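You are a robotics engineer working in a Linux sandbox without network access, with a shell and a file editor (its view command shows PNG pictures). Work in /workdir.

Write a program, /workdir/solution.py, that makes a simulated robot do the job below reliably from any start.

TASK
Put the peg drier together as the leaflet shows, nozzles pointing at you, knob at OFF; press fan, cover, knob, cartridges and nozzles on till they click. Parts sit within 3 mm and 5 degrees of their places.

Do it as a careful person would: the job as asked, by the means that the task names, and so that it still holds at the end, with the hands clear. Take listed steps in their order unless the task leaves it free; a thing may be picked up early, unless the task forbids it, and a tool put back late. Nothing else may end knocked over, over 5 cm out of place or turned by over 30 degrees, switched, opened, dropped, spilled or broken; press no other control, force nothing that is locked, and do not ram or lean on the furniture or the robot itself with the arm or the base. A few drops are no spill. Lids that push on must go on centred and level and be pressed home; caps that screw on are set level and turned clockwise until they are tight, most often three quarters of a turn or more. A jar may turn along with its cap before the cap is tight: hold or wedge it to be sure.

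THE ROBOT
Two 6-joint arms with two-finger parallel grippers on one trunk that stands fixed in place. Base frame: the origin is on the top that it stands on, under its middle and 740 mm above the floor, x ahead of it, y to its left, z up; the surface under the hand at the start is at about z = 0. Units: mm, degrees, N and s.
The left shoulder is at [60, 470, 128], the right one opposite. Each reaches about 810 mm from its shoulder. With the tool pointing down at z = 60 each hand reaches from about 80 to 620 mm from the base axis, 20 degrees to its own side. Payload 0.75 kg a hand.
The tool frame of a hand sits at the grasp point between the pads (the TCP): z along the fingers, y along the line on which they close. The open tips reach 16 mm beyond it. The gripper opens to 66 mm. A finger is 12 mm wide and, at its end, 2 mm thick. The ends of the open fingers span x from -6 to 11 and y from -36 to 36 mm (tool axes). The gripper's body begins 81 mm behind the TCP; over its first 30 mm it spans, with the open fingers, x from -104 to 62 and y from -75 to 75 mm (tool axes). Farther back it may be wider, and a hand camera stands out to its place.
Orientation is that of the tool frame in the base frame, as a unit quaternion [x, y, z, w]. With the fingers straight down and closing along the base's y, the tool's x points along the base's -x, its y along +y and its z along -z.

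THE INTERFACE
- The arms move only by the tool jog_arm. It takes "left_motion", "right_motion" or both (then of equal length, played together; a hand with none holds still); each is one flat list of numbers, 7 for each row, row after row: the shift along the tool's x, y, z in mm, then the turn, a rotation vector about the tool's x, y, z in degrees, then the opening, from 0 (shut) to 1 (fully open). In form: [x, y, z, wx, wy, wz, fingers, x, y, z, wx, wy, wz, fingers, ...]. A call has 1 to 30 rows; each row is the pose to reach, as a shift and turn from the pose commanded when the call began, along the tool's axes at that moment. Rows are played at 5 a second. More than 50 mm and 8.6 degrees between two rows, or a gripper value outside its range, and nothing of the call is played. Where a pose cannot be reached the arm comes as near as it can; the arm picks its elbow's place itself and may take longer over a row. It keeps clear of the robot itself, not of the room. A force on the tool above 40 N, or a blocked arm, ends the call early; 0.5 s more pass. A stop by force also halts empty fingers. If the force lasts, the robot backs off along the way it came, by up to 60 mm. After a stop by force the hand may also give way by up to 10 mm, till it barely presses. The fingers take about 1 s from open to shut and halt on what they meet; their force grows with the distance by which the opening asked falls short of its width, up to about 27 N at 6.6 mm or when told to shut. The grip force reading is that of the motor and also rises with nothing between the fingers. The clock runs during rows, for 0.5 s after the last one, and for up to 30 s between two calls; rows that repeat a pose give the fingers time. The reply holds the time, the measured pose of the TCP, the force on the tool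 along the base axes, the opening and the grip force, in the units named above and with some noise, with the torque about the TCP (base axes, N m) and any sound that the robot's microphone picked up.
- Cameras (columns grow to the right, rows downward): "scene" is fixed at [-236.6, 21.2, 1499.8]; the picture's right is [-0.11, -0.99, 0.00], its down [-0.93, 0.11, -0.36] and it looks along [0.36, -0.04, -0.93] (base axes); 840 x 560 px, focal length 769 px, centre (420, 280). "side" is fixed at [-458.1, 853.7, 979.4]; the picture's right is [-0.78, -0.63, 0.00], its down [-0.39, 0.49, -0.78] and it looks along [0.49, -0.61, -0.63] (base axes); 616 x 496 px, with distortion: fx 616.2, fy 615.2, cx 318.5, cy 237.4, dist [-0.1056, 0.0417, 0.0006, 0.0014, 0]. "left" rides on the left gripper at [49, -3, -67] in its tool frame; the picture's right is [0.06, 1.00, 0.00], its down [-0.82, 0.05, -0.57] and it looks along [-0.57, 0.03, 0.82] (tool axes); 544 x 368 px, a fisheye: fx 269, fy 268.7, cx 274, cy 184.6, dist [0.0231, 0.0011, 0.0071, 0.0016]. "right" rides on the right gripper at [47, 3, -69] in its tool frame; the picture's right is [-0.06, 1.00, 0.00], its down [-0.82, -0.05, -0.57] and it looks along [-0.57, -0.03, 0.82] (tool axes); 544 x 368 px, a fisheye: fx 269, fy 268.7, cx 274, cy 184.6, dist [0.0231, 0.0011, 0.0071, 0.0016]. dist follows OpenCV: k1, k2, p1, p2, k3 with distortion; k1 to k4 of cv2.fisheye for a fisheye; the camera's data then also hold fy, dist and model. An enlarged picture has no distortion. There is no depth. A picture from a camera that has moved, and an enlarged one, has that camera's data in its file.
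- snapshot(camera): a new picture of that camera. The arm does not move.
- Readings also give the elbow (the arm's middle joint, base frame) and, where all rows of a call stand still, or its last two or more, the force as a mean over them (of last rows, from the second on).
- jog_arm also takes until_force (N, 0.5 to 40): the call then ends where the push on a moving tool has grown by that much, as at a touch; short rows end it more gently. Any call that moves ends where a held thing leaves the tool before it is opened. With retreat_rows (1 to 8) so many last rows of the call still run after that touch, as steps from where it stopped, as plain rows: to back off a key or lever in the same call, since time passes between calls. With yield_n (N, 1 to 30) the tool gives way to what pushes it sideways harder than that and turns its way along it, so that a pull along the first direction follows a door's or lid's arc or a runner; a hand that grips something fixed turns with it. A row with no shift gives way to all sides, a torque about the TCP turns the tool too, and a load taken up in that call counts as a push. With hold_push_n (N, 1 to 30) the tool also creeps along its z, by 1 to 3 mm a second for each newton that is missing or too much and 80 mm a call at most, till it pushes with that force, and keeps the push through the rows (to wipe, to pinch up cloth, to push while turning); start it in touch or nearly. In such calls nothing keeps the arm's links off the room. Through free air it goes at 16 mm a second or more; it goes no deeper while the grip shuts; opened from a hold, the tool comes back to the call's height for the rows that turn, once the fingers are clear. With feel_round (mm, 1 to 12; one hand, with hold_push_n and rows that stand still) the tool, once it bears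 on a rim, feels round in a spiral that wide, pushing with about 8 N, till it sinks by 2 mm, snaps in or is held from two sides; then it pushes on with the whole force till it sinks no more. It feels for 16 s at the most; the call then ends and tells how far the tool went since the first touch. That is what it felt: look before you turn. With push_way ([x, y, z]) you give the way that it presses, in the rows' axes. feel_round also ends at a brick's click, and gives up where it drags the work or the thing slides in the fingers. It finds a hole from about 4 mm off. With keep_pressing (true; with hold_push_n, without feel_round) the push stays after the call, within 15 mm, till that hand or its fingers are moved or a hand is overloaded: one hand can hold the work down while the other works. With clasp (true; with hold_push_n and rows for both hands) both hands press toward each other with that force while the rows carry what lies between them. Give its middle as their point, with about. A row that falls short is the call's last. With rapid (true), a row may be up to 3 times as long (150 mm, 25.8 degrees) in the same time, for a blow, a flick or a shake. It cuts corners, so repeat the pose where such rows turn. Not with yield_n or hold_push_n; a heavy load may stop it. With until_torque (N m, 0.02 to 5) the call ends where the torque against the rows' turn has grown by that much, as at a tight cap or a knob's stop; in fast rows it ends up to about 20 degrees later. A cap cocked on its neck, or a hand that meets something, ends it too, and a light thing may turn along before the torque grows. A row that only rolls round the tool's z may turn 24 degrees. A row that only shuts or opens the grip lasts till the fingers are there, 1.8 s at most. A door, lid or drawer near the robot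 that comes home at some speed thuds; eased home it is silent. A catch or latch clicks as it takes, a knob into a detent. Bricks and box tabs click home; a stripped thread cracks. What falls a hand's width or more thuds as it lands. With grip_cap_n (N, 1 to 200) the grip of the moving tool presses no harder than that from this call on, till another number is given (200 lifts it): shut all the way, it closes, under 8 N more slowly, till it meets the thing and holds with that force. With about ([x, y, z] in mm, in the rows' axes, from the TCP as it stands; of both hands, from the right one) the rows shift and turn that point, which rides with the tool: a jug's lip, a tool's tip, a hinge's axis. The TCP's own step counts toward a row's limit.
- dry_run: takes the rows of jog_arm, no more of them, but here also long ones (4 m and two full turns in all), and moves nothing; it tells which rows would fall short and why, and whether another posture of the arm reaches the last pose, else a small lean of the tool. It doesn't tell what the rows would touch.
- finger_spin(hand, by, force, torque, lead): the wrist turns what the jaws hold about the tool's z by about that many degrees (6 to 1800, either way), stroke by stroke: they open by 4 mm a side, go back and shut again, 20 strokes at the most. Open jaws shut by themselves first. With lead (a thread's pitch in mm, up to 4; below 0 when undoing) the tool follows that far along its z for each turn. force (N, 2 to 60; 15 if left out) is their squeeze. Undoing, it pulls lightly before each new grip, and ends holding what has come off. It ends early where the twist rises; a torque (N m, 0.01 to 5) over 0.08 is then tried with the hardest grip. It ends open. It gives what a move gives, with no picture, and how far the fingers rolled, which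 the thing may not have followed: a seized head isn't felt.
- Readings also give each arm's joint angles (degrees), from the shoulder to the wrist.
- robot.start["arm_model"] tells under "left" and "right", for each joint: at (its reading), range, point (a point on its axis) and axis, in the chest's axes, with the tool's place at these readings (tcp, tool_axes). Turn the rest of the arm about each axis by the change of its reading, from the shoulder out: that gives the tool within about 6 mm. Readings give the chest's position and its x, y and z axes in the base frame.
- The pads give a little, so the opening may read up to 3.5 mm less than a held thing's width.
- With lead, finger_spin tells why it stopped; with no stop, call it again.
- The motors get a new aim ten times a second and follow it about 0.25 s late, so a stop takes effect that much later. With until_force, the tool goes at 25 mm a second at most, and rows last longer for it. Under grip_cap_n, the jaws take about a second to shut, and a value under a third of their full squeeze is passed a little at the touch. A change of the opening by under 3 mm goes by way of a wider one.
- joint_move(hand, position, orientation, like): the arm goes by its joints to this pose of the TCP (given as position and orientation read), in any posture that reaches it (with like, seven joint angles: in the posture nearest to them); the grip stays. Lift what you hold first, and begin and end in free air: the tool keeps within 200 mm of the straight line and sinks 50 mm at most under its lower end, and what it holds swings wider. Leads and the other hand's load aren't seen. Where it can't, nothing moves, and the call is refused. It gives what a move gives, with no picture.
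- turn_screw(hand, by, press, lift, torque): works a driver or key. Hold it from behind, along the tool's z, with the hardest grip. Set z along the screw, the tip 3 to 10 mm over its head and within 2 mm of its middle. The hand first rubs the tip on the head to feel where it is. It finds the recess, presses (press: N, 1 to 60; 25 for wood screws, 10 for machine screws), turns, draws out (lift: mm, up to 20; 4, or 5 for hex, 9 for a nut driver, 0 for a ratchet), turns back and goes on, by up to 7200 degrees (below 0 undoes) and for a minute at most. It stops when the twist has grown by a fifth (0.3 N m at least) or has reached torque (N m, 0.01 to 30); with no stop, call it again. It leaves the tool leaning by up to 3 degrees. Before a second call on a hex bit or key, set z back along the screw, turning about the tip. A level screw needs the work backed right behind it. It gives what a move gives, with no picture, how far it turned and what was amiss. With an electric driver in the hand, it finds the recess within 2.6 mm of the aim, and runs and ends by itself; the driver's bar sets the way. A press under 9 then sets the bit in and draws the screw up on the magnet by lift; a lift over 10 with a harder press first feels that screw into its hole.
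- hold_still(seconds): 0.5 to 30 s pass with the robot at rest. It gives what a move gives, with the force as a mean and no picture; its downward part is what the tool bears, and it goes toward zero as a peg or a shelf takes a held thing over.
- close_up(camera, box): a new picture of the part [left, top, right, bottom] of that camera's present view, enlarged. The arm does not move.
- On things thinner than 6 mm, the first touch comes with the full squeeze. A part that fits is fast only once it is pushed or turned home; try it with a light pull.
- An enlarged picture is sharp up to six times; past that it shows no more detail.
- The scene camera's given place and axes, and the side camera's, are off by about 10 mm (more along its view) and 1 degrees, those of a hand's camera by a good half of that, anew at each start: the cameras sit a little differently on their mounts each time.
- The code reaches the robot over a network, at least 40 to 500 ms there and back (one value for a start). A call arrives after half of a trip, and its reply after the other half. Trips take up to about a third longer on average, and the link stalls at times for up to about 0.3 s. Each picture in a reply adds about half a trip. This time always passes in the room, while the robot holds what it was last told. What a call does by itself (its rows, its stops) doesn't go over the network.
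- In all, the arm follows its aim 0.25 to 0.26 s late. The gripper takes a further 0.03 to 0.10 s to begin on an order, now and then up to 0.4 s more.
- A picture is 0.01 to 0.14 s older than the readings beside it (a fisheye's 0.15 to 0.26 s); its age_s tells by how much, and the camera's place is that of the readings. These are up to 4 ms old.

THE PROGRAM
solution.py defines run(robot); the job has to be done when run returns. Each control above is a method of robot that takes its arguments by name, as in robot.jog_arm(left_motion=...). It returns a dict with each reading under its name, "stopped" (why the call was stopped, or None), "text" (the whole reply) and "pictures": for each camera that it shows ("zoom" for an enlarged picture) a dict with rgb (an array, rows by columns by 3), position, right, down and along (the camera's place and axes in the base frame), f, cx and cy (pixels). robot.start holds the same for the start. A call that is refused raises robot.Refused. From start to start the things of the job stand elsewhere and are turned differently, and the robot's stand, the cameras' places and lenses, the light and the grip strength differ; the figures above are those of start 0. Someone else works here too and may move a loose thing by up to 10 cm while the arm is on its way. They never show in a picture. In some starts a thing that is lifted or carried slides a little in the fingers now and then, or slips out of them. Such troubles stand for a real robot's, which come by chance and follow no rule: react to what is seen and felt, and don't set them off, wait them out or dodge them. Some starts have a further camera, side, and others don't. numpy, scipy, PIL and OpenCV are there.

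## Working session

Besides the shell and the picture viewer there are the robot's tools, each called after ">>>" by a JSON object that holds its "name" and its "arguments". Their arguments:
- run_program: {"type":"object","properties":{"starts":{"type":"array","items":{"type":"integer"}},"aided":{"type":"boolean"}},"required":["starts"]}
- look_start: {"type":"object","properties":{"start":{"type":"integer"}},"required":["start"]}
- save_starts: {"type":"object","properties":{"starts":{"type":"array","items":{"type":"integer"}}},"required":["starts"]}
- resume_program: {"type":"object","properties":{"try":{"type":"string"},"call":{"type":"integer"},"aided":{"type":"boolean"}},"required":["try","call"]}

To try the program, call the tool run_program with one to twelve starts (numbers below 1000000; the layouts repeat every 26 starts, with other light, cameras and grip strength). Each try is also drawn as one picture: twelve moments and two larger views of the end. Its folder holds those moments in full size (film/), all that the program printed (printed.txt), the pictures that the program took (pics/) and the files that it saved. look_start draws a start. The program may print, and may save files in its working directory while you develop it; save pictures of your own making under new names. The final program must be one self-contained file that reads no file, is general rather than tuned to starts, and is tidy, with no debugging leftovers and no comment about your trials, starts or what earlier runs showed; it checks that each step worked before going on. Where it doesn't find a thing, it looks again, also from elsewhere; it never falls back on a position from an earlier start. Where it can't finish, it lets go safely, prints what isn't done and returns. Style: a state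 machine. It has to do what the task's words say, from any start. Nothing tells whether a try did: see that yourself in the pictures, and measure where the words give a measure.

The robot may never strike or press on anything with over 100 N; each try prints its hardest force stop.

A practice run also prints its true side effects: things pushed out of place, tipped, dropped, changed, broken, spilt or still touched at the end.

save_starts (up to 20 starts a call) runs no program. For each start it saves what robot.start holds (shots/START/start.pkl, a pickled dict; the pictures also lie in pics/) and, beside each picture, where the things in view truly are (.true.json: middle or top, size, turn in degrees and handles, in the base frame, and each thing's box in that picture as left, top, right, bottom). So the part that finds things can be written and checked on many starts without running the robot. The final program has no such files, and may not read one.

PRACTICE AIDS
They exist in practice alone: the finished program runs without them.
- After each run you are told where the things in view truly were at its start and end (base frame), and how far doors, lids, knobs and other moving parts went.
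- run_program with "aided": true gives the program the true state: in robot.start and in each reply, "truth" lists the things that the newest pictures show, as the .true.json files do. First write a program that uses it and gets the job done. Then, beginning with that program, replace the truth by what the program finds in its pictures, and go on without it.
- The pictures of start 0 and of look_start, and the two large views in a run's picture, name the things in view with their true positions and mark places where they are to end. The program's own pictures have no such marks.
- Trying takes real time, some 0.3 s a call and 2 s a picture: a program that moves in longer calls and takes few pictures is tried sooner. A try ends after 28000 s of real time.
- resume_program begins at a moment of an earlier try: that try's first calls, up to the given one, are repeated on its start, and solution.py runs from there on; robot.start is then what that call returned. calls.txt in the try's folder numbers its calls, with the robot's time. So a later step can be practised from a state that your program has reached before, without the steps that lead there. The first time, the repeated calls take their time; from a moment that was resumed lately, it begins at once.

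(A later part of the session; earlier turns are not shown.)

```bash
cd /workdir && mkdir -p v && python3 -c "
import cv2, numpy as np
for k in range(0,26,6):
    ims=[cv2.imread(f'shots/{i}/pics/000_scene.png') for i in range(k,min(k+6,26))]
    ims=[cv2.resize(i,(840,560)) for i in ims]
    while len(ims)<6: ims.append(np.zeros_like(ims[0]))
    cv2.imwrite(f'v/m{k}.png',np.vstack([np.hstack(ims[0:2]),np.hstack(ims[2:4]),np.hstack(ims[4:6])]))
"
python3 -c "
import json,pickle,glob
for i in range(26):
    s=pickle.load(open(f'shots/{i}/start.pkl','rb'))
    T={}
    for f in glob.glob(f'shots/{i}/pics/*.true.json'):
        for t in json.load(open(f))['things']:
            T[(t['name'],tuple(t['centre']))]=t
    print('==',i,list(s['pictures']),s['pictures']['scene']['rgb'].shape,s['pictures']['scene']['position'],s['pictures']['scene']['f'], s['left_position'],s['right_position'],s['chest position'],s['arm_model']['left']['point'][0])
    for k in sorted(T):
        t=T[k]
        print('  ',t['name'],t['centre'],t['size'],t['yaw'],t['tilt'],end=';')
    print()
" | cut -c1-1600 | head -60
```

```text
== 0 ['scene', 'right', 'left', 'side'] (560, 840, 3) [-236.6   21.2 1499.8] 769.3 [349.3, 50.0, 236.0] [269.0, -228.9, 332.7] [0.1, -0.0, 128.2] [60.0, 470.0, -48.0]
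   air filter [123.0, 237.0, 13.0] [51.0, 51.0, 26.0] 171.0 0;   air nozzle [304.0, -317.0, 43.0] [34.0, 54.0, 85.0] 98.0 0;   air nozzle [364.0, -436.0, 51.0] [34.0, 54.0, 85.0] 118.0 0;   air nozzle [391.0, -369.0, 51.0] [34.0, 54.0, 85.0] -107.0 0;   drip tray [365.0, 343.0, 8.0] [58.0, 170.0, 16.0] 111.0 0;   drip tray [406.0, 193.0, 8.0] [58.0, 170.0, 16.0] -104.0 0;   fan wheel [233.0, 458.0, 16.0] [42.0, 42.0, 32.0] 107.0 0;   filter cover [183.0, 87.0, 13.0] [59.0, 59.0, 25.0] 145.0 0;   peg drier base [405.0, -47.0, 38.0] [320.0, 190.0, 76.0] -96.0 0;   riser tube [160.0, -155.0, 82.0] [42.0, 42.0, 163.0] 82.0 0;   riser tube [265.0, -411.0, 82.0] [42.0, 42.0, 163.0] -24.0 0;   riser tube [584.0, -320.0, 82.0] [42.0, 42.0, 163.0] 12.0 0;   riser tube [626.0, -523.0, 82.0] [42.0, 42.0, 163.0] 66.0 0;   scent cartridge [175.0, -223.0, 20.0] [18.0, 30.0, 40.0] -3.0 0;   scent cartridge [224.0, -48.0, 20.0] [18.0, 30.0, 40.0] -127.0 0;   timer knob [224.0, -312.0, 10.0] [32.0, 32.0, 20.0] -27.0 0;
== 1 ['scene', 'right', 'left', 'side'] (560, 840, 3) [ 217.   214.7 1565.4] 630.7 [333.0, 114.9, 237.8] [318.3, -152.1, 286.8] [0.0, 0.0, 128.1] [60.0, 470.0, -48.0]
   air filter [110.0, 286.0, 13.0] [51.0, 51.0, 26.0] 66.0 0;   air nozzle [295.0, -236.0, 51.0] [34.0, 54.0, 85.0] 68.0 0;   air nozzle [301.0, -401.0, 51.0] [34.0, 54.0, 85.0] -170.0 0;   air nozzle [313.0, -302.0, 51.0] [34.0, 54.0, 85.0] -101.0 0;   drip tray [349.0, 393.0, 8.0] [58.0, 170.0, 16.0] 170.0 0;   drip tray [472.0, 242.0, 8.0] [58.0, 170.0, 16.0] -93.0 0;   fan wheel [459.0, 343.0, 16.0] [42.0, 42.0, 32.0] -83.0 0;   filter cover [228.0, 459.0, 13.0] [59.0, 59.0, 25.0] -51.0 0;   peg drier base [407.0, -17.0, 38.0] [320.0, 190.0, 76.0] 83.0 0;   riser tube [168.0, -78.0, 82.0] [42.0, 42.0, 163.0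] -43.0 0;   riser tube [216.0, -404.0, 82.0] [42.0, 42.0, 163.0] -166.0 0;   riser tube [534.0, -367.0, 82.0] [42.0, 42.0, 163.0] -22.0 0;   riser tube [674.0, -385.0, 82.0] [42.0, 42.0, 163.0] -123.0 0;   scent cartridge [179.0, -207.0, 20.0] [18.0, 30.0, 40.0] 39.0 0;   scent cartridge [290.0, -549.0, 20.0] [18.0, 30.0, 40.0] 164.0 0;   timer knob [221.0, -317.0, 10.0] [32.0, 32.0, 20.0] -100.0 0;
== 2 ['scene', 'right', 'left', 'side'] (560, 840, 3) [ -93.9  -36.6 1140.5] 641.3 [396.6, 469.8, 270.5] [351.9, -376.2, 276.2] [0.1, 0.1, 127.7] [60.0, 470.0, -48.0]
   air filter [546.0, 307.0, 13.0] [51.0, 51.0, 26.0] -60.0 0;   air nozzle [370.0, -332.0, 51.0] [34.0, 54.0, 85.0] -105.0 0;   air nozzle [370.0, -277.0, 51.0] [34.0, 54.0, 85.0] -78.0 0;   air nozzle [403.0, -425.0, 51.0] [34.0, 54.0, 85.0] 12.0 0;   drip tray [298.0, 223.0, 8.0] [58.0, 170.0, 16.0] -162.0 0;   drip tray [525.0, 204.0, 8.0] [58.0, 170.0, 16.0] -98.0 0;   fan wheel [334.0, 372.0, 16.0] [42.0, 42.0, 32.0] 119.0 0;   filter cover [145.0, 22.0, 13.0] [59.0, 59.0, 25.0] -32.0 0;   peg drier base [402.0, -58.0, 38.0] [320.0, 190.0, 76.0] -97.0 0;   riser tube [282.0, -376.0, 18.0] [42.0, 42.0, 163.0] -14.0 93;   riser tube [433.0, -575.0, 82.0] [42.0, 42.0, 163.0] 99.0 0;   riser tube [582.0, -441.0, 82.0] [42.0, 42.0, 163.0] -25.0 0;   riser tube [583.0, -346.0, 82.0] [42.0, 42.0, 163.0] 75.0 0;   scent cartridge [195.0, -214.0, 20.0] [18.0, 30.0, 40.0] -59.0 0;   scent cartridge [310.0, -457.0, 9.0] [18.0, 30.0, 40.0] -175.0 90;   timer knob [244.0, -264.0, 10.0] [32.0, 32.0, 20.0] 165.0 0;
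== 3 ['scene', 'right', 'left', 'side'] (560, 840, 3) [ 244.1 -360.3 1474.2] 663.8 [287.9, 10.5, 236.0] [315.8, -273.4, 290.0] [-0.0, -0.1, 128.0] [60.0, 470.0, -48.0]
   air filter [230.0, 340.0, 13.0] [51.0, 51.0, 26.0] 28.0 0;   air nozzle [365.0, -366.0, 51.0] [34.0, 54.0, 85.0] -84.0 0;   air nozzle [367.0, -302.0, 51.0] [34.0, 54.0, 85.0] -107.0 0;   air nozzle [368.0, -246.0, 51.0] [34.0, 54.0, 85.0] -80.0 0;   drip tray [391.0, 204.0, 8.0] [58.0, 170.0, 16.0] -78.0 0;   drip tray [428.0, 298.0, 8.0] [58.0, 170.0, 16.0] -91.0 0;   fan wheel [146.0, 344.0, 16.0] [42.0, 42.0, 32.0] -134.0 0;   filter cover [132.0, 70.0, 13.0] [59.0, 59.0, 25.0] 57.0 0;   peg drier base [407.0, -32.0, 38.0] [320.0, 190.0, 76.0] -93.0 0;   riser tube [148.0, -85.0, 82.0] [42.0, 42.0, 163.0] -155.0 0;   riser tube [315.0, -499.0, 82.0] [42.0, 42.0, 163.0] 166.0 0;   riser tube [459.0, -519.0, 82.0] [42.0, 42.0, 163.0] 42.0 0;   riser tube [584.0, -328.0, 82.0] [42.0, 42.0, 163.0] -104.0 0;   scent cartridge [263.0, -389.0, 20.0] [18.0, 30.0, 40.0] -61.0 0;   scent cartridge [535.0, -405.0, 20.0] [18.0, 30.0, 40.0] 116.0 0;   timer knob [108.0, -209.0, 10.0] [32.0, 32.0, 20.0] -6.0 0;
== 4 ['scene', 'right', 'left', 'side'] (560, 840, 3) [  31.5  182.9 1143.5] 470.2 [340.1, 94.5, 237.5] [396.1, -469.3, 234.5] [-0.0, 0.1, 128.1] [60.0, 470.0, -48.0]
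   air filter [219.0, 208.0, 13.0] [51.0, 51.0, 26.0] 132.0 0;   air nozzle [228.0, -344.0, 43.0] [34.0, 54.0, 85.0] -155.0 0;   air nozzle [343.0, -193.0, 43.0] [34.0, 54.0, 85.0] 38.0 0;   air nozzle [363.0, -368.0, 51.0] [34.0, 54.0, 85.0] 13.0 0;   drip tray [476.0, 230.0, 8.0] [58.0, 170.0, 16.0] 86.0 0;   drip tray [491.0, 380.0, 8.0] [58.0, 170.0, 16.0] 126.0 0;   fan wheel [144.0, 333.0, 16.0] [42.0, 42.0, 32.0] -168.0 0;   filter cover [228.0, 435.0, 13.0] [59.0, 59.0, 25.0] 57.0 0;   peg drier base [241.0, 7.0, 38.0] [320.0, 190.0, 76.0] -6.0 0;   riser tube [383.0, -546.0, 82.0] [42.0, 42.0, 163.0] 33.0 0;   riser tube [439.0, -170.0, 82.0] [42.0, 42.0, 163.0] 46.0 0;   riser tube [528.0, -341.0, 82.0] [42.0, 42.0, 163.0] 97.0 0;   riser tube [571.0, -421.0, 82.0] [42.0, 42.0, 163.0] -68.0 0;   scent cartridge [73.0, -242.0, 20.0] [18.0, 30.0, 40.0] 78.0 0;   scent cartridge [185.0, -267.0, 20.0] [18.0, 30.0, 40.0] 165.0 0;   timer knob [254.0, -201.0, 10.0] [32.0, 32.0, 20.0] 4.0 0;
== 5 ['scene', 'right', 'left', 'side'] (560, 840, 3) [  90.   -87.8 1242.9] 704.3 [286.3, 31.5, 236.7] [309.6, -281.2, 289.4] [-0.1, 0.0, 127.9] [60.0, 470.0, -48.0]
   air filter [294.0, 216.0, 13.0] [51.0, 51.0, 26.0] -140.0 0;   air nozzle [243.0, -432.0, 43.0] [34.0, 54.0, 85.0] -63.0 0;   air nozzle [289.0, -294.0, 23.0] [34.0, 54.0, 85.0] 61.0 107;   air nozzle [378.0, -324.0, 51.0] [34.0, 54.0, 85.0] -104.0 0;   drip tray [450.0, 215.0, 8.0] [58.0, 170.0, 16.0] -100.0 0;   drip tray [492.0, 405.0, 8.0] [58.0, 170.0, 16.0] 1.0 0;   fan wheel [253.0, 411.0, 16.0] [42.0, 42.0, 32.0] -33.0 0;   filter cover [206.0, 259.0, 13.0] [59.0, 59.0, 25.0] 13.0 0;   peg drier base [268.0, -17.0, 38.0] [320.0, 190.0, 76.0] -91.0 0;   riser tube [274.0, -599.0, 18.0] [42.0, 42.0, 163.0] 87.0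 93;   riser tube [415.0, -549.0, 82.0] [42.0, 42.0, 163.0] 30.0 0;   riser tube [506.0, 32.0, 82.0] [42.0, 42.0, 163.0] -145.0 0;   riser tube [578.0, -407.0, 82.0] [42.0, 42.0, 163.0] 119.0 0;   scent cartridge [228.0, -215.0, 20.0] [18.0, 30.0, 40.0] 47.0 0;   scent cartridge [431.0, -126.0, 20.0] [18.0, 30.0, 40.0] 176.0 0;   timer knob [281.0, -328.0, 10.0] [32.0, 32.0, 20.0] -132.0 0;
== 6 ['scene', 'right', 'left', 'side'] (560, 840, 3) [ -28.2   93.7 1178.7] 534.7 [347.9, 57.3, 235.6] [347.9, -230.7, 237.4] [0.1, 0.0, 128.0] [60.0, 470.0, -48.0]
   air filter [436.0, 465.0, 13.0] [51.0, 51.0, 26.0] -77.0 0;   air nozzle [182.0, -335.0, 43.0] [34.0, 54.0, 85.0] -71.0 0;   air nozzle [309.0, -270.0, 51.0] [34.0, 54.0, 85.0] -104.0 0;   air nozzle [336.0, -190.0, 51.0] [34.0, 54.0, 85.0] -5.0 0;   drip tray [259.0, 267.0, 8.0] [58.0, 170.0, 16.0] -72.0 0;   drip tray [462.0, 306.0, 8.0] [58.0, 170.0, 16.0] -62.0 0;   fan wheel [44.0, 314.0, 16.0] [42.0, 42.0, 32.0] -33.0 0;   filter cover [93.0, 172.0, 13.0] [59.0, 59.0, 25.0] 161.0 0;   peg drier base [354.0, 24.0, 38.0] [320.0, 190.0, 76.0] -86.0 0;   riser tube [131.0, 80.0, 82.0] [42.0, 42.0, 163.0] 116.0 0;   riser tube [493.0, -269.0, 82.0] [42.0, 42.0, 163.0] 98.0 0;   riser tube [498.0, -418.0, 82.0] [42.0, 42.0, 163.0] -83.0 0;   riser tube [616.0, -422.0, 82.0] [42.0, 42.0, 163.0] -173.0 0;   scent cartridge [79.0, -297.0, 20.0] [18.0, 30.0, 40.0] 34.0 0;   scent cartridge [256.0, -181.0, 20.0] [18.0, 30.0, 40.0] -167.0 0;   timer knob [161.0, -243.0, 10.0] [32.0, 32.0, 20.0] 49.0 0;
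== 7 ['scene', 'right', 'left', 'side'] (560, 840, 3) [ 113.1   94.6 1516.9] 706.3 [343.1, 82.7, 262.5] [302.8, -181.4, 238.2] [-0.0, 0.1, 128.0] [60.0, 470.0, -48.0]
   air filter [102.0, 103.0, 13.0] [51.0, 51.0, 26.0] 106.0 0;   air nozzle [220.0, -208.0, 43.0] [34.0, 54.0, 85.0] 82.0 0;   air nozzle [320.0, -282.0, 51.0] [34.0, 54.0, 85.0] -105.0 0;   air nozzle [354.0, -376.0, 51.0] [34.0, 54.0, 85.0] -2.0 0;   drip tray [318.0, 228.0, 8.0] [58.0, 170.0, 16.0] -87.0 0;   drip tray [320.0, 328.0, 8.0] [58.0, 170.0, 16.0] -92.0 0;   fan wheel [321.0, 519.0, 16.0] [42.0, 42.0, 32.0] 45.0 0;   filter cover [153.0, 258.0, 13.0] [59.0, 59.0, 25.0] 103.0 0;   peg drier base [312.0, 4.0, 38.0] [320.0, 190.0, 76.0] -92.0 0;   riser tube [131.0, -184.0, 82.0] [42.0, 42.0, 163.0] 34.0 0;   riser tube [190.0, -280.0, 82.0] [42.0, 42.0, 163.0] -75.0 0;   riser tube [415.0, -405.0, 90.0] [42.0, 42.0, 163.0] 19.0 0;   riser tube [580.0, -291.0, 82.0] [42.0, 42.0, 163.0] -72.0 0;   scent cartridge [187.0, -399.0, 20.0] [18.0, 30.0, 40.0] -80.0 0;   scent cartridge [487.0, -337.0, 20.0] [18.0, 30.0, 40.0] -78.0 0;   timer knob [251.0, -282.0, 10.0] [32.0, 32.0, 20.0] -70.0 0;
== 8 ['scene', 'right', 'left', 'side'] (560, 840, 3) [-137.1 -261.3 1205.4] 640.9 [396.6, 469.8, 275.2] [363.1, -296.7, 280.0] [0.0, -0.1, 127.9] [60.0, 470.0, -48.0]
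   air filter [190.0, 395.0, 13.0] [51.0, 51.0, 26.0] 105.0 0;   air nozzle [125.0, -297.0, 43.0] [34.0, 54.0, 85.0] -74.0 0;   air nozzle [320.0, -346.0, 51.0] [34.0, 54.0, 85.0] -82.0 0;   air nozzle [368.0, -281.0, 51.0] [34.0, 54.0, 85.0] 31.0 0;   drip tray [282.0, 234.0, 8.0] [58.0, 170.0, 16.0] -100.0 0;   drip tray [387.0, 387.0, 8.0] [58.0, 170.0, 16.0] -73.0 0;   fan wheel [159.0, -59.0, 16.0] [42.0, 42.0, 32.0] -1.0 0;   filter cover [23.0, 102.0, 13.0] [59.0, 59.0, 25.0] -98.0 0;   peg drier base [361.0, 0.0, 38.0] [320.0, 190.0, 76.0] -88.0 0;   riser tube [105.0, 27.0, 82.0] [42.0, 42.0, 163.0] 160.0 0;   riser tube [241.0, -375.0, 82.0] [42.0, 42.0, 163.0] 136.0 0;   riser tube [343.0, -527.0, 82.0] [42.0, 42.0, 163.0] -157.0 0;   riser tube [486.0, -271.0, 82.0] [42.0, 42.0, 163.0] 161.0 0;   scent cartridge [179.0, -352.0, 20.0] [18.0, 30.0, 40.0] 177.0 0;   scent cartridge [546.0, -510.0, 20.0] [18.0, 30.0, 40.0] 45.0 0;   timer knob [208.0, -179.0, 10.0] [32.0, 32.0, 20.0] -66.0 0;
== 9 ['scene', 'right', 'left', 'side'] (560, 840, 3) [ -44.8  160.9 1137.9] 537.4 [300.4, 469.9, 324.6] [284.2, -306.3, 331.9] [-0.1, -0.1, 128.1] [60.0, 470.0, -48.0]
   air filter [123.0, 323.0, 13.0] [51.0, 51.0, 26.0] 116.0 0;   air nozzle [331.0, -399.0, 51.0] [34.0, 54.0, 85.0] -85.0 0;   air nozzle [334.0, -335.0, 51.0] [34.0, 54.0, 85.0] -108.0 0;   air nozzle [336.0, -280.0, 51.0] [34.0, 54.0, 85.0] -81.0 0;   drip tray [267.0, 390.0, 8.0] [58.0, 170.0, 16.0] 2.0 0;   drip tray [285.0, 131.0, 8.0] [58.0, 170.0, 16.0] 156.0 0;   fan wheel [445.0, 70.0, 16.0] [42.0, 42.0, 32.0] 176.0 0;   filter cover [155.0, 62.0, 13.0] [59.0, 59.0, 25.0] -137.0 0;   peg drier base [296.0, -106.0, 38.0] [320.0, 190.0, 76.0] -174.0 0;   riser tube [239.0, -462.0, 82.0] [42.0, 42.0, 163.0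] -102.0 0;   riser tube [262.0, -258.0, 82.0] [42.0, 42.0, 163.0] -16.0 0;   riser tube [529.0, -424.0, 82.0] [42.0, 42.0, 163.0] -174.0 0;   riser tube [555.0, -284.0, 82.0] [42.0, 42.0, 163.0] -92.0 0;   scent cartridge [85.0, -303.0, 20.0] [18.0, 30.0, 40.0] 139.0 0;   scent cartridge [601.0, -379.0, 20.0] [18.0, 30.0, 40.0] 76.0 0;   timer knob [175.0, -257.0, 10.0] [32.0, 32.0, 20.0] 123.0 0;
== 10 ['scene', 'right', 'left', 'side'] (560, 840, 3) [  -1.7 -198.9 1145.2] 740.6 [349.6, 51.1, 236.7] [310.4, -279.5, 324.4] [0.0, -0.2, 128.1] [60.0, 470.0, -48.0]
   air filter [252.0, 301.0, 13.0] [51.0, 51.0, 26.0] -64.0 0;   air nozzle [276.0, -447.0, 15.0] [34.0, 54.0, 85.0] -71.0 90;   air nozzle [303.0, -231.0, 43.0] [34.0, 54.0, 85.0] 39.0 0;   air nozzle [360.0, -325.0, 51.0] [34.0, 54.0, 85.0] -103.0 0;   drip tray [379.0, 259.0, 8.0] [58.0, 170.0, 16.0] 174.0 0;   drip tray [564.0, 396.0, 8.0] [58.0, 170.0, 16.0] -94.0 0;   fan wheel [208.0, 383.0, 16.0] [42.0, 42.0, 32.0] -86.0 0;   filter cover [274.0, 168.0, 13.0] [59.0, 59.0, 25.0] 125.0 0;   peg drier base [272.0, -45.0, 38.0] [320.0, 190.0, 76.0] 179.0 0;   riser tube [214.0, -204.0, 82.0] [42.0, 42.0, 163.0] 99.0 0;   riser tube [280.0, -478.0, 82.0] [42.0, 42.0, 163.0] 134.0 0;   riser tube [543.0, -360.0, 82.0] [42.0, 42.0, 163.0] -116.0 0;   riser tube [664.0, -388.0, 82.0] [42.0, 42.0, 163.0] -143.0 0;   scent cartridge [489.0, -532.0, 20.0] [18.0, 30.0, 40.0] 81.0 0;   scent cartridge [495.0, -68.0, 20.0] [18.0, 30.0, 40.0] -114.0 0;   timer knob [211.0, -350.0, 10.0] [32.0, 32.0, 20.0] 1.0 0;
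== 11 ['scene', 'right', 'left', 'side'] (560, 840, 3) [   3.3 -142.7 1140. ] 769.3 [288.1, 4.2, 235.2] [395.5, -470.5, 228.2] [0.1, 0.1, 128.0] [60.0, 470.0, -48.0]
   air filter [215.0, 170.0, 13.0] [51.0, 51.0, 26.0] -81.0 0;   air nozzle [370.0, -396.0, 51.0] [34.0, 54.0, 85.0] -82.0 0;   air nozzle [370.0, -332.0, 51.0] [34.0, 54.0, 85.0] -105.0 0;   air nozzle [370.0, -277.0, 51.0] [34.0, 54.0, 85.0] -78.0 0;   drip tray [77.0, 168.0, 8.0] [58.0, 170.0, 16.0] -160.0 0;   drip tray [411.0, 272.0, 8.0] [58.0, 170.0, 16.0] 134.0 0;   fan wheel [291.0, 410.0, 16.0] [42.0, 42.0, 32.0] 83.0 0;   filter cover [173.0, 14.0, 13.0] [59.0, 59.0, 25.0] 146.0 0;   peg drier base [423.0, -64.0, 38.0] [320.0, 190.0, 76.0] -90.0 0;   riser tube [238.0, -546.0, 18.0] [42.0, 42.0, 163.0] 48.0 93;   riser tube [566.0, -404.0, 82.0] [42.0, 42.0, 163.0] -105.0 0;   riser tube [589.0, -499.0, 82.0] [42.0, 42.0, 163.0] 4.0 0;   riser tube [604.0, -323.0, 82.0] [42.0, 42.0, 163.0] 43.0 0;   scent cartridge [216.0, -348.0, 20.0] [18.0, 30.0, 40.0] -57.0 0;   scent cartridge [483.0, -523.0, 20.0] [18.0, 30.0, 40.0] 126.0 0;   timer knob [107.0, -265.0, 10.0] [32.0, 32.0, 20.0] 41.0 0;
== 12 ['scene', 'right', 'left', 'side'] (560, 840, 3) [ -88.9 -285.1 1467.5] 769.3 [272.7, 94.9, 283.2] [314.7, -159.4, 236.9] [-0.1, -0.1, 127.9] [60.0, 470.0, -48.0]
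   air filter [267.0, 258.0, 13.0] [51.0, 51.0, 26.0] -86.0 0;   air nozzle [277.0, -306.0, 43.0] [34.0, 54.0, 85.0] 40.0 0;   air nozzle [369.0, -317.0, 51.0] [34.0, 54.0, 85.0] -101.0 0;   air nozzle [373.0, -381.0, 51.0] [34.0, 54.0, 85.0] -78.0 0;   drip tray [443.0, 185.0, 8.0] [58.0, 170.0, 16.0] -93.0 0;   drip tray [469.0, 332.0, 8.0] [58.0, 170.0, 16.0] -80.0 0;   fan wheel [213.0, 75.0, 16.0] [42.0, 42.0, 32.0] 77.0 0;   filter cover [363.0, 431.0, 13.0] [59.0, 59.0, 25.0] -95.0 0;   peg drier base [391.0, -33.0, 38.0] [320.0, 190.0, 76.0] -92.0 0;   riser tube [100.0, -315.0, 82.0] [42.0, 42.0, 163.0] 151.0 0;   riser tube [121.0, -44.0, 82.0] [42.0, 42.0, 163.0] 101.0 0;   riser tube [207.0, -324.0, 82.0] [42.0, 42.0, 163.0] 7.0 0;   riser tube [290.0, -583.0, 82.0] [42.0, 42.0, 163.0] -27.0 0;   scent cartridge [306.0, -388.0, 20.0] [18.0, 30.0, 40.0] -104.0 0;   scent cartridge [538.0, -277.0, 20.0] [18.0, 30.0, 40.0] -70.0 0;   timer knob [211.0, -215.0, 10.0] [32.0, 32.0, 20.0] -129.0 0;
< truncated lines 27-28 >
....0] 128.0 0;   riser tube [422.0, -248.0, 90.0] [42.0, 42.0, 163.0] -90.0 0;   riser tube [508.0, -365.0, 82.0] [42.0, 42.0, 163.0] 34.0 0;   scent cartridge [88.0, -324.0, 20.0] [18.0, 30.0, 40.0] 88.0 0;   scent cartridge [253.0, -226.0, 20.0] [18.0, 30.0, 40.0] 52.0 0;   timer knob [37.0, -127.0, 10.0] [32.0, 32.0, 20.0] 142.0 0;
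== 14 ['scene', 'right', 'left', 'side'] (560, 840, 3) [  20.1 -179.7 1147. ] 508.8 [287.0, 31.3, 237.0] [396.0, -470.9, 233.5] [-0.1, -0.1, 128.1] [60.0, 470.0, -48.0]
   air filter [229.0, 244.0, 13.0] [51.0, 51.0, 26.0] -6.0 0;   air nozzle [259.0, -274.0, 43.0] [34.0, 54.0, 85.0] 22.0 0;   air nozzle [370.0, -396.0, 51.0] [34.0, 54.0, 85.0] -82.0 0;   air nozzle [370.0, -332.0, 51.0] [34.0, 54.0, 85.0] -105.0 0;   drip tray [394.0, 122.0, 8.0] [58.0, 170.0, 16.0] -27.0 0;   drip tray [574.0, 320.0, 8.0] [58.0, 170.0, 16.0] 84.0 0;   fan wheel [108.0, 350.0, 16.0] [42.0, 42.0, 32.0] -178.0 0;   filter cover [361.0, 388.0, 13.0] [59.0, 59.0, 25.0] -129.0 0;   peg drier base [196.0, -26.0, 38.0] [320.0, 190.0, 76.0] -99.0 0;   riser tube [49.0, -336.0, 82.0] [42.0, 42.0, 163.0] 108.0 0;   riser tube [442.0, -170.0, 82.0] [42.0, 42.0, 163.0] -14.0 0;   riser tube [567.0, -452.0, 82.0] [42.0, 42.0, 163.0] -172.0 0;   riser tube [570.0, -359.0, 82.0] [42.0, 42.0, 163.0] 0.0 0;   scent cartridge [240.0, -499.0, 20.0] [18.0, 30.0, 40.0] -178.0 0;   scent cartridge [454.0, -79.0, 20.0] [18.0, 30.0, 40.0] -114.0 0;   timer knob [148.0, -234.0, 10.0] [32.0, 32.0, 20.0] -178.0 0;
== 15 ['scene', 'right', 'left', 'side'] (560, 840, 3) [ -27.8  109.2 1131.9] 599.9 [396.4, 469.4, 283.9] [348.7, -462.3, 289.7] [-0.0, 0.1, 127.9] [60.0, 470.0, -48.0]
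   air filter [421.0, 372.0, 13.0] [51.0, 51.0, 26.0] -93.0 0;   air nozzle [178.0, -133.0, 43.0] [34.0, 54.0, 85.0] 164.0 0;   air nozzle [310.0, -415.0, 43.0] [34.0, 54.0, 85.0] 66.0 0;   air nozzle [370.0, -332.0, 51.0] [34.0, 54.0, 85.0] -105.0 0;   drip tray [71.0, 304.0, 8.0] [58.0, 170.0, 16.0] -85.0 0;   drip tray [372.0, 233.0, 8.0] [58.0, 170.0, 16.0] -167.0 0;   fan wheel [177.0, 125.0, 16.0] [42.0, 42.0, 32.0] -117.0 0;   filter cover [213.0, 20.0, 13.0] [59.0, 59.0, 25.0] 21.0 0;   peg drier base [401.0, -48.0, 38.0] [320.0, 190.0, 76.0] -85.0 0;   riser tube [196.0, -300.0, 82.0] [42.0, 42.0, 163.0] 73.0 0;   riser tube [371.0, -568.0, 82.0] [42.0, 42.0, 163.0] 151.0 0;   riser tube [542.0, -352.0, 82.0] [42.0, 42.0, 163.0] -128.0 0;   riser tube [554.0, -498.0, 82.0] [42.0, 42.0, 163.0] 135.0 0;   scent cartridge [201.0, -372.0, 20.0] [18.0, 30.0, 40.0] -108.0 0;   scent cartridge [292.0, -270.0, 20.0] [18.0, 30.0, 40.0] 102.0 0;   timer knob [116.0, -130.0, 10.0] [32.0, 32.0, 20.0] -76.0 0;
== 16 ['scene', 'right', 'left', 'side'] (560, 840, 3) [-73.8 -12.2 653. ] 377.6 [350.3, 42.2, 235.7] [238.6, -162.4, 292.1] [0.0, -0.1, 127.9] [60.0, 470.0, -48.0]
   air filter [159.0, 313.0, 13.0] [51.0, 51.0, 26.0] 142.0 0;   air nozzle [370.0, -396.0, 51.0] [34.0, 54.0, 85.0] -82.0 0;   air nozzle [370.0, -332.0, 51.0] [34.0, 54.0, 85.0] -105.0 0;   air nozzle [370.0, -277.0, 51.0] [34.0, 54.0, 85.0] -78.0 0;   drip tray [353.0, 404.0, 8.0] [58.0, 170.0, 16.0] -156.0 0;   drip tray [506.0, 231.0, 8.0] [58.0, 170.0, 16.0] 90.0 0;   fan wheel [226.0, -64.0, 16.0] [42.0, 42.0, 32.0] -18.0 0;   filter cover [286.0, 222.0, 13.0] [59.0, 59.0, 25.0] -49.0 0;   peg drier base [395.0, -8.0, 38.0] [320.0, 190.0, 76.0] -88.0 0;   riser tube [219.0, -158.0, 82.0] [42.0, 42.0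, 163.0] -179.0 0;   riser tube [231.0, -286.0, 82.0] [42.0, 42.0, 163.0] -21.0 0;   riser tube [235.0, -548.0, 82.0] [42.0, 42.0, 163.0] 37.0 0;   riser tube [651.0, -351.0, 82.0] [42.0, 42.0, 163.0] -151.0 0;   scent cartridge [303.0, -510.0, 20.0] [18.0, 30.0, 40.0] 61.0 0;   scent cartridge [401.0, -572.0, 20.0] [18.0, 30.0, 40.0] -117.0 0;   timer knob [302.0, -261.0, 10.0] [32.0, 32.0, 20.0] -41.0 0;
== 17 ['scene', 'right', 'left', 'side'] (560, 840, 3) [ -41.8  100.4 1115.7] 482.8 [283.2, 54.4, 263.4] [305.4, -177.0, 297.7] [0.0, -0.1, 128.1] [60.0, 470.0, -48.0]
   air filter [229.0, 189.0, 13.0] [51.0, 51.0, 26.0] -176.0 0;   air nozzle [287.0, -317.0, 15.0] [34.0, 54.0, 85.0] -64.0 90;   air nozzle [364.0, -401.0, 51.0] [34.0, 54.0, 85.0] -78.0 0;   air nozzle [372.0, -173.0, 43.0] [34.0, 54.0, 85.0] 120.0 0;   drip tray [415.0, 157.0, 8.0] [58.0, 170.0, 16.0] -89.0 0;   drip tray [536.0, 337.0, 8.0] [58.0, 170.0, 16.0] 71.0 0;   fan wheel [363.0, 265.0, 16.0] [42.0, 42.0, 32.0] 49.0 0;   filter cover [104.0, 212.0, 13.0] [59.0, 59.0, 25.0] -136.0 0;   peg drier base [329.0, -16.0, 38.0] [320.0, 190.0, 76.0] 4.0 0;   riser tube [279.0, -202.0, 82.0] [42.0, 42.0, 163.0] -6.0 0;   riser tube [340.0, -533.0, 82.0] [42.0, 42.0, 163.0] -88.0 0;   riser tube [520.0, -540.0, 82.0] [42.0, 42.0, 163.0] -33.0 0;   riser tube [663.0, -312.0, 82.0] [42.0, 42.0, 163.0] 42.0 0;   scent cartridge [237.0, -454.0, 20.0] [18.0, 30.0, 40.0] 179.0 0;   scent cartridge [600.0, -269.0, 20.0] [18.0, 30.0, 40.0] 82.0 0;   timer knob [226.0, -314.0, 10.0] [32.0, 32.0, 20.0] -156.0 0;
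== 18 ['scene', 'right', 'left', 'side'] (560, 840, 3) [  53.7  182.  1152.7] 506.3 [288.6, 7.0, 236.8] [284.7, -306.9, 318.3] [0.1, -0.0, 127.9] [60.0, 470.0, -48.0]
   air filter [545.0, 387.0, 13.0] [51.0, 51.0, 26.0] 161.0 0;   air nozzle [240.0, -258.0, 15.0] [34.0, 54.0, 85.0] -30.0 90;   air nozzle [285.0, -353.0, 43.0] [34.0, 54.0, 85.0] 94.0 0;   air nozzle [370.0, -396.0, 51.0] [34.0, 54.0, 85.0] -82.0 0;   drip tray [92.0, 194.0, 8.0] [58.0, 170.0, 16.0] -56.0 0;   drip tray [363.0, 342.0, 8.0] [58.0, 170.0, 16.0] -12.0 0;   fan wheel [217.0, 401.0, 16.0] [42.0, 42.0, 32.0] -166.0 0;   filter cover [214.0, 33.0, 13.0] [59.0, 59.0, 25.0] -178.0 0;   peg drier base [390.0, 31.0, 38.0] [320.0, 190.0, 76.0] 103.0 0;   riser tube [188.0, -367.0, 82.0] [42.0, 42.0, 163.0] -142.0 0;   riser tube [492.0, -168.0, 48.0] [42.0, 42.0, 163.0] 164.0 63;   riser tube [562.0, -353.0, 82.0] [42.0, 42.0, 163.0] 2.0 0;   riser tube [581.0, -457.0, 82.0] [42.0, 42.0, 163.0] -102.0 0;   scent cartridge [186.0, -148.0, 20.0] [18.0, 30.0, 40.0] 10.0 0;   scent cartridge [541.0, -549.0, 20.0] [18.0, 30.0, 40.0] 74.0 0;   timer knob [232.0, -225.0, 10.0] [32.0, 32.0, 20.0] 127.0 0;
== 19 ['scene', 'right', 'left', 'side'] (560, 840, 3) [-78.5   1.9 646.2] 338.5 [267.8, 108.2, 284.9] [300.9, -184.5, 291.9] [0.0, 0.1, 127.9] [60.0, 470.0, -48.0]
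   air filter [465.0, 380.0, 13.0] [51.0, 51.0, 26.0] -101.0 0;   air nozzle [187.0, -106.0, 43.0] [34.0, 54.0, 85.0] -4.0 0;   air nozzle [249.0, -451.0, 43.0] [34.0, 54.0, 85.0] -68.0 0;   air nozzle [273.0, -223.0, 43.0] [34.0, 54.0, 85.0] 55.0 0;   air nozzle [326.0, -333.0, 51.0] [34.0, 54.0, 85.0] -82.0 0;   drip tray [292.0, 431.0, 8.0] [58.0, 170.0, 16.0] -101.0 0;   drip tray [312.0, 289.0, 8.0] [58.0, 170.0, 16.0] -123.0 0;   fan wheel [145.0, 48.0, 16.0] [42.0, 42.0, 32.0] 69.0 0;   filter cover [150.0, 267.0, 13.0] [59.0, 59.0, 25.0] 111.0 0;   peg drier base [344.0, 8.0, 38.0] [320.0, 190.0, 76.0] -93.0 0;   riser tube [360.0, -466.0, 82.0] [42.0, 42.0, 163.0] -177.0 0;   riser tube [361.0, -222.0, 90.0] [42.0, 42.0, 163.0] -86.0 0;   riser tube [424.0, -526.0, 82.0] [42.0, 42.0, 163.0] -90.0 0;   riser tube [540.0, -297.0, 82.0] [42.0, 42.0, 163.0] 112.0 0;   scent cartridge [186.0, -305.0, 20.0] [18.0, 30.0, 40.0] -11.0 0;   timer knob [114.0, -225.0, 10.0] [32.0, 32.0, 20.0] 148.0 0;
== 20 ['scene', 'right', 'left', 'side'] (560, 840, 3) [  18.1   96.4 1139.7] 448.4 [349.3, 52.4, 236.6] [396.0, -470.4, 231.9] [0.1, 0.0, 127.9] [60.0, 470.0, -48.0]
   air filter [288.0, 223.0, 13.0] [51.0, 51.0, 26.0] 62.0 0;   air nozzle [184.0, -338.0, 43.0] [34.0, 54.0, 85.0] 134.0 0;   air nozzle [319.0, -404.0, 43.0] [34.0, 54.0, 85.0] -4.0 0;   air nozzle [383.0, -261.0, 51.0] [34.0, 54.0, 85.0] 74.0 0;   drip tray [322.0, 376.0, 8.0] [58.0, 170.0, 16.0] -44.0 0;   drip tray [372.0, 108.0, 8.0] [58.0, 170.0, 16.0] 99.0 0;   fan wheel [196.0, 135.0, 16.0] [42.0, 42.0, 32.0] 27.0 0;   filter cover [142.0, 249.0, 13.0] [59.0, 59.0, 25.0] -172.0 0;   peg drier base [328.0, -65.0, 38.0] [320.0, 190.0, 76.0] -178.0 0;   riser tube [65.0, -295.0, 82.0] [42.0, 42.0, 163.0] -50.0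 0;   riser tube [237.0, -223.0, 82.0] [42.0, 42.0, 163.0] 82.0 0;   riser tube [401.0, -448.0, 90.0] [42.0, 42.0, 163.0] 144.0 0;   riser tube [680.0, -379.0, 82.0] [42.0, 42.0, 163.0] 137.0 0;   scent cartridge [178.0, -401.0, 20.0] [18.0, 30.0, 40.0] -39.0 0;   scent cartridge [325.0, -476.0, 20.0] [18.0, 30.0, 40.0] 150.0 0;   timer knob [85.0, -142.0, 10.0] [32.0, 32.0, 20.0] -58.0 0;
== 21 ['scene', 'right', 'left', 'side'] (560, 840, 3) [-122.5   85.7 1109.9] 586.0 [396.2, 470.8, 277.8] [262.3, -326.5, 284.3] [-0.2, -0.0, 128.0] [60.0, 470.0, -48.0]
   air filter [263.0, 487.0, 13.0] [51.0, 51.0, 26.0] 103.0 0;   air nozzle [319.0, -317.0, 43.0] [34.0, 54.0, 85.0] 90.0 0;   air nozzle [370.0, -396.0, 51.0] [34.0, 54.0, 85.0] -82.0 0;   air nozzle [473.0, -160.0, 43.0] [34.0, 54.0, 85.0] -29.0 0;   drip tray [162.0, 294.0, 8.0] [58.0, 170.0, 16.0] 67.0 0;   drip tray [435.0, 287.0, 8.0] [58.0, 170.0, 16.0] 28.0 0;   fan wheel [296.0, 350.0, 16.0] [42.0, 42.0, 32.0] -100.0 0;   filter cover [434.0, 38.0, 13.0] [59.0, 59.0, 25.0] 65.0 0;   peg drier base [223.0, -6.0, 38.0] [320.0, 190.0, 76.0] -91.0 0;   riser tube [213.0, -477.0, 82.0] [42.0, 42.0, 163.0] 145.0 0;   riser tube [250.0, -319.0, 82.0] [42.0, 42.0, 163.0] -170.0 0;   riser tube [461.0, -45.0, 82.0] [42.0, 42.0, 163.0] -107.0 0;   riser tube [590.0, -406.0, 82.0] [42.0, 42.0, 163.0] 83.0 0;   scent cartridge [300.0, -450.0, 20.0] [18.0, 30.0, 40.0] -65.0 0;   scent cartridge [542.0, -347.0, 20.0] [18.0, 30.0, 40.0] -25.0 0;   timer knob [303.0, -231.0, 10.0] [32.0, 32.0, 20.0] -77.0 0;
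== 22 ['scene', 'right', 'left', 'side'] (560, 840, 3) [  56.3   71.7 1154.8] 520.6 [288.3, 14.5, 236.4] [271.0, -227.9, 309.8] [0.1, 0.1, 128.0] [60.0, 470.0, -48.0]
   air filter [168.0, 291.0, 13.0] [51.0, 51.0, 26.0] 96.0 0;   air nozzle [220.0, -250.0, 43.0] [34.0, 54.0, 85.0] -117.0 0;   air nozzle [300.0, -366.0, 43.0] [34.0, 54.0, 85.0] 92.0 0;   air nozzle [381.0, -249.0, 51.0] [34.0, 54.0, 85.0] 82.0 0;   drip tray [196.0, 189.0, 8.0] [58.0, 170.0, 16.0] -88.0 0;   drip tray [556.0, 362.0, 8.0] [58.0, 170.0, 16.0] -109.0 0;   fan wheel [470.0, 19.0, 16.0] [42.0, 42.0, 32.0] 103.0 0;   filter cover [391.0, 226.0, 13.0] [59.0, 59.0, 25.0] -9.0 0;   peg drier base [284.0, -40.0, 38.0] [320.0, 190.0, 76.0] -90.0 0;   riser tube [186.0, -353.0, 82.0] [42.0, 42.0, 163.0] 26.0 0;   riser tube [324.0, -484.0, 18.0] [42.0, 42.0, 163.0] -144.0 93;   riser tube [546.0, -280.0, 82.0] [42.0, 42.0, 163.0] -16.0 0;   riser tube [593.0, -518.0, 82.0] [42.0, 42.0, 163.0] -130.0 0;   scent cartridge [464.0, -566.0, 20.0] [18.0, 30.0, 40.0] 25.0 0;   scent cartridge [642.0, -290.0, 20.0] [18.0, 30.0, 40.0] 174.0 0;   timer knob [133.0, -182.0, 10.0] [32.0, 32.0, 20.0] 88.0 0;
== 23 ['scene', 'right', 'left', 'side'] (560, 840, 3) [-102.6  -99.3 1239.5] 711.8 [287.5, 12.0, 235.5] [301.4, -289.9, 339.3] [0.1, 0.0, 127.7] [60.0, 470.0, -48.0]
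   air filter [221.0, 377.0, 13.0] [51.0, 51.0, 26.0] -175.0 0;   air nozzle [208.0, -242.0, 15.0] [34.0, 54.0, 85.0] -40.0 90;   air nozzle [332.0, -403.0, 51.0] [34.0, 54.0, 85.0] -82.0 0;   air nozzle [332.0, -339.0, 51.0] [34.0, 54.0, 85.0] -105.0 0;   drip tray [410.0, 425.0, 8.0] [58.0, 170.0, 16.0] 3.0 0;   drip tray [421.0, 176.0, 8.0] [58.0, 170.0, 16.0] -91.0 0;   fan wheel [266.0, 154.0, 16.0] [42.0, 42.0, 32.0] -98.0 0;   filter cover [159.0, 32.0, 13.0] [59.0, 59.0, 25.0] -114.0 0;   peg drier base [359.0, -48.0, 38.0] [320.0, 190.0, 76.0] -90.0 0;   riser tube [339.0, -567.0, 82.0] [42.0, 42.0, 163.0] 148.0 0;   riser tube [506.0, -558.0, 18.0] [42.0, 42.0, 163.0] 40.0 93;   riser tube [527.0, -365.0, 82.0] [42.0, 42.0, 163.0] -61.0 0;   riser tube [598.0, -426.0, 82.0] [42.0, 42.0, 163.0] -178.0 0;   scent cartridge [172.0, -363.0, 20.0] [18.0, 30.0, 40.0] -5.0 0;   scent cartridge [181.0, -90.0, 20.0] [18.0, 30.0, 40.0] -67.0 0;   timer knob [106.0, -127.0, 10.0] [32.0, 32.0, 20.0] 18.0 0;
== 24 ['scene', 'right', 'left', 'side'] (560, 840, 3) [ 229.6  134.6 1297. ] 494.8 [308.6, 171.8, 237.8] [279.1, -73.3, 285.9] [0.2, -0.0, 128.0] [60.0, 470.0, -48.0]
   air filter [268.0, 447.0, 13.0] [51.0, 51.0, 26.0] -40.0 0;   air nozzle [195.0, -235.0, 15.0] [34.0, 54.0, 85.0] 125.0 90;   air nozzle [219.0, -412.0, 43.0] [34.0, 54.0, 85.0] -112.0 0;   air nozzle [376.0, -235.0, 51.0] [34.0, 54.0, 85.0] -106.0 0;   drip tray [411.0, 461.0, 8.0] [58.0, 170.0, 16.0] -25.0 0;   drip tray [429.0, 284.0, 8.0] [58.0, 170.0, 16.0] -113.0 0;   fan wheel [121.0, 228.0, 16.0] [42.0, 42.0, 32.0] 141.0 0;   filter cover [33.0, 331.0, 13.0] [59.0, 59.0, 25.0] -77.0 0;   peg drier base [325.0, 79.0, 38.0] [320.0, 190.0, 76.0] -1.0 0;   riser tube [178.0, -214.0, 82.0] [42.0, 42.0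, 163.0] 68.0 0;   riser tube [235.0, -318.0, 82.0] [42.0, 42.0, 163.0] -144.0 0;   riser tube [363.0, -69.0, 82.0] [42.0, 42.0, 163.0] -87.0 0;   riser tube [667.0, -425.0, 82.0] [42.0, 42.0, 163.0] 116.0 0;   scent cartridge [107.0, -299.0, 20.0] [18.0, 30.0, 40.0] 36.0 0;   scent cartridge [258.0, -127.0, 20.0] [18.0, 30.0, 40.0] -119.0 0;   timer knob [162.0, -118.0, 10.0] [32.0, 32.0, 20.0] -160.0 0;
== 25 ['scene', 'right', 'left', 'side'] (560, 840, 3) [ -58.8  104.4 1170.1] 549.9 [348.7, 52.8, 235.9] [294.4, -194.6, 304.1] [-0.0, 0.1, 128.0] [60.0, 470.0, -48.0]
   air filter [563.0, 341.0, 13.0] [51.0, 51.0, 26.0] 41.0 0;   air nozzle [370.0, -396.0, 51.0] [34.0, 54.0, 85.0] -82.0 0;   air nozzle [370.0, -332.0, 51.0] [34.0, 54.0, 85.0] -105.0 0;   air nozzle [370.0, -277.0, 51.0] [34.0, 54.0, 85.0] -78.0 0;   drip tray [175.0, 23.0, 8.0] [58.0, 170.0, 16.0] -41.0 0;   drip tray [241.0, 455.0, 8.0] [58.0, 170.0, 16.0] -121.0 0;   fan wheel [436.0, 181.0, 16.0] [42.0, 42.0, 32.0] 27.0 0;   filter cover [164.0, 295.0, 13.0] [59.0, 59.0, 25.0] 45.0 0;   peg drier base [419.0, -42.0, 38.0] [320.0, 190.0, 76.0] -91.0 0;   riser tube [298.0, -213.0, 18.0] [42.0, 42.0, 163.0] -103.0 93;   riser tube [306.0, -578.0, 82.0] [42.0, 42.0, 163.0] -108.0 0;   riser tube [542.0, -384.0, 82.0] [42.0, 42.0, 163.0] 136.0 0;   riser tube [648.0, -344.0, 82.0] [42.0, 42.0, 163.0] -90.0 0;   scent cartridge [122.0, -264.0, 20.0] [18.0, 30.0, 40.0] -30.0 0;   scent cartridge [286.0, -352.0, 20.0] [18.0, 30.0, 40.0] -82.0 0;   timer knob [216.0, -248.0, 10.0] [32.0, 32.0, 20.0] 88.0 0;
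```

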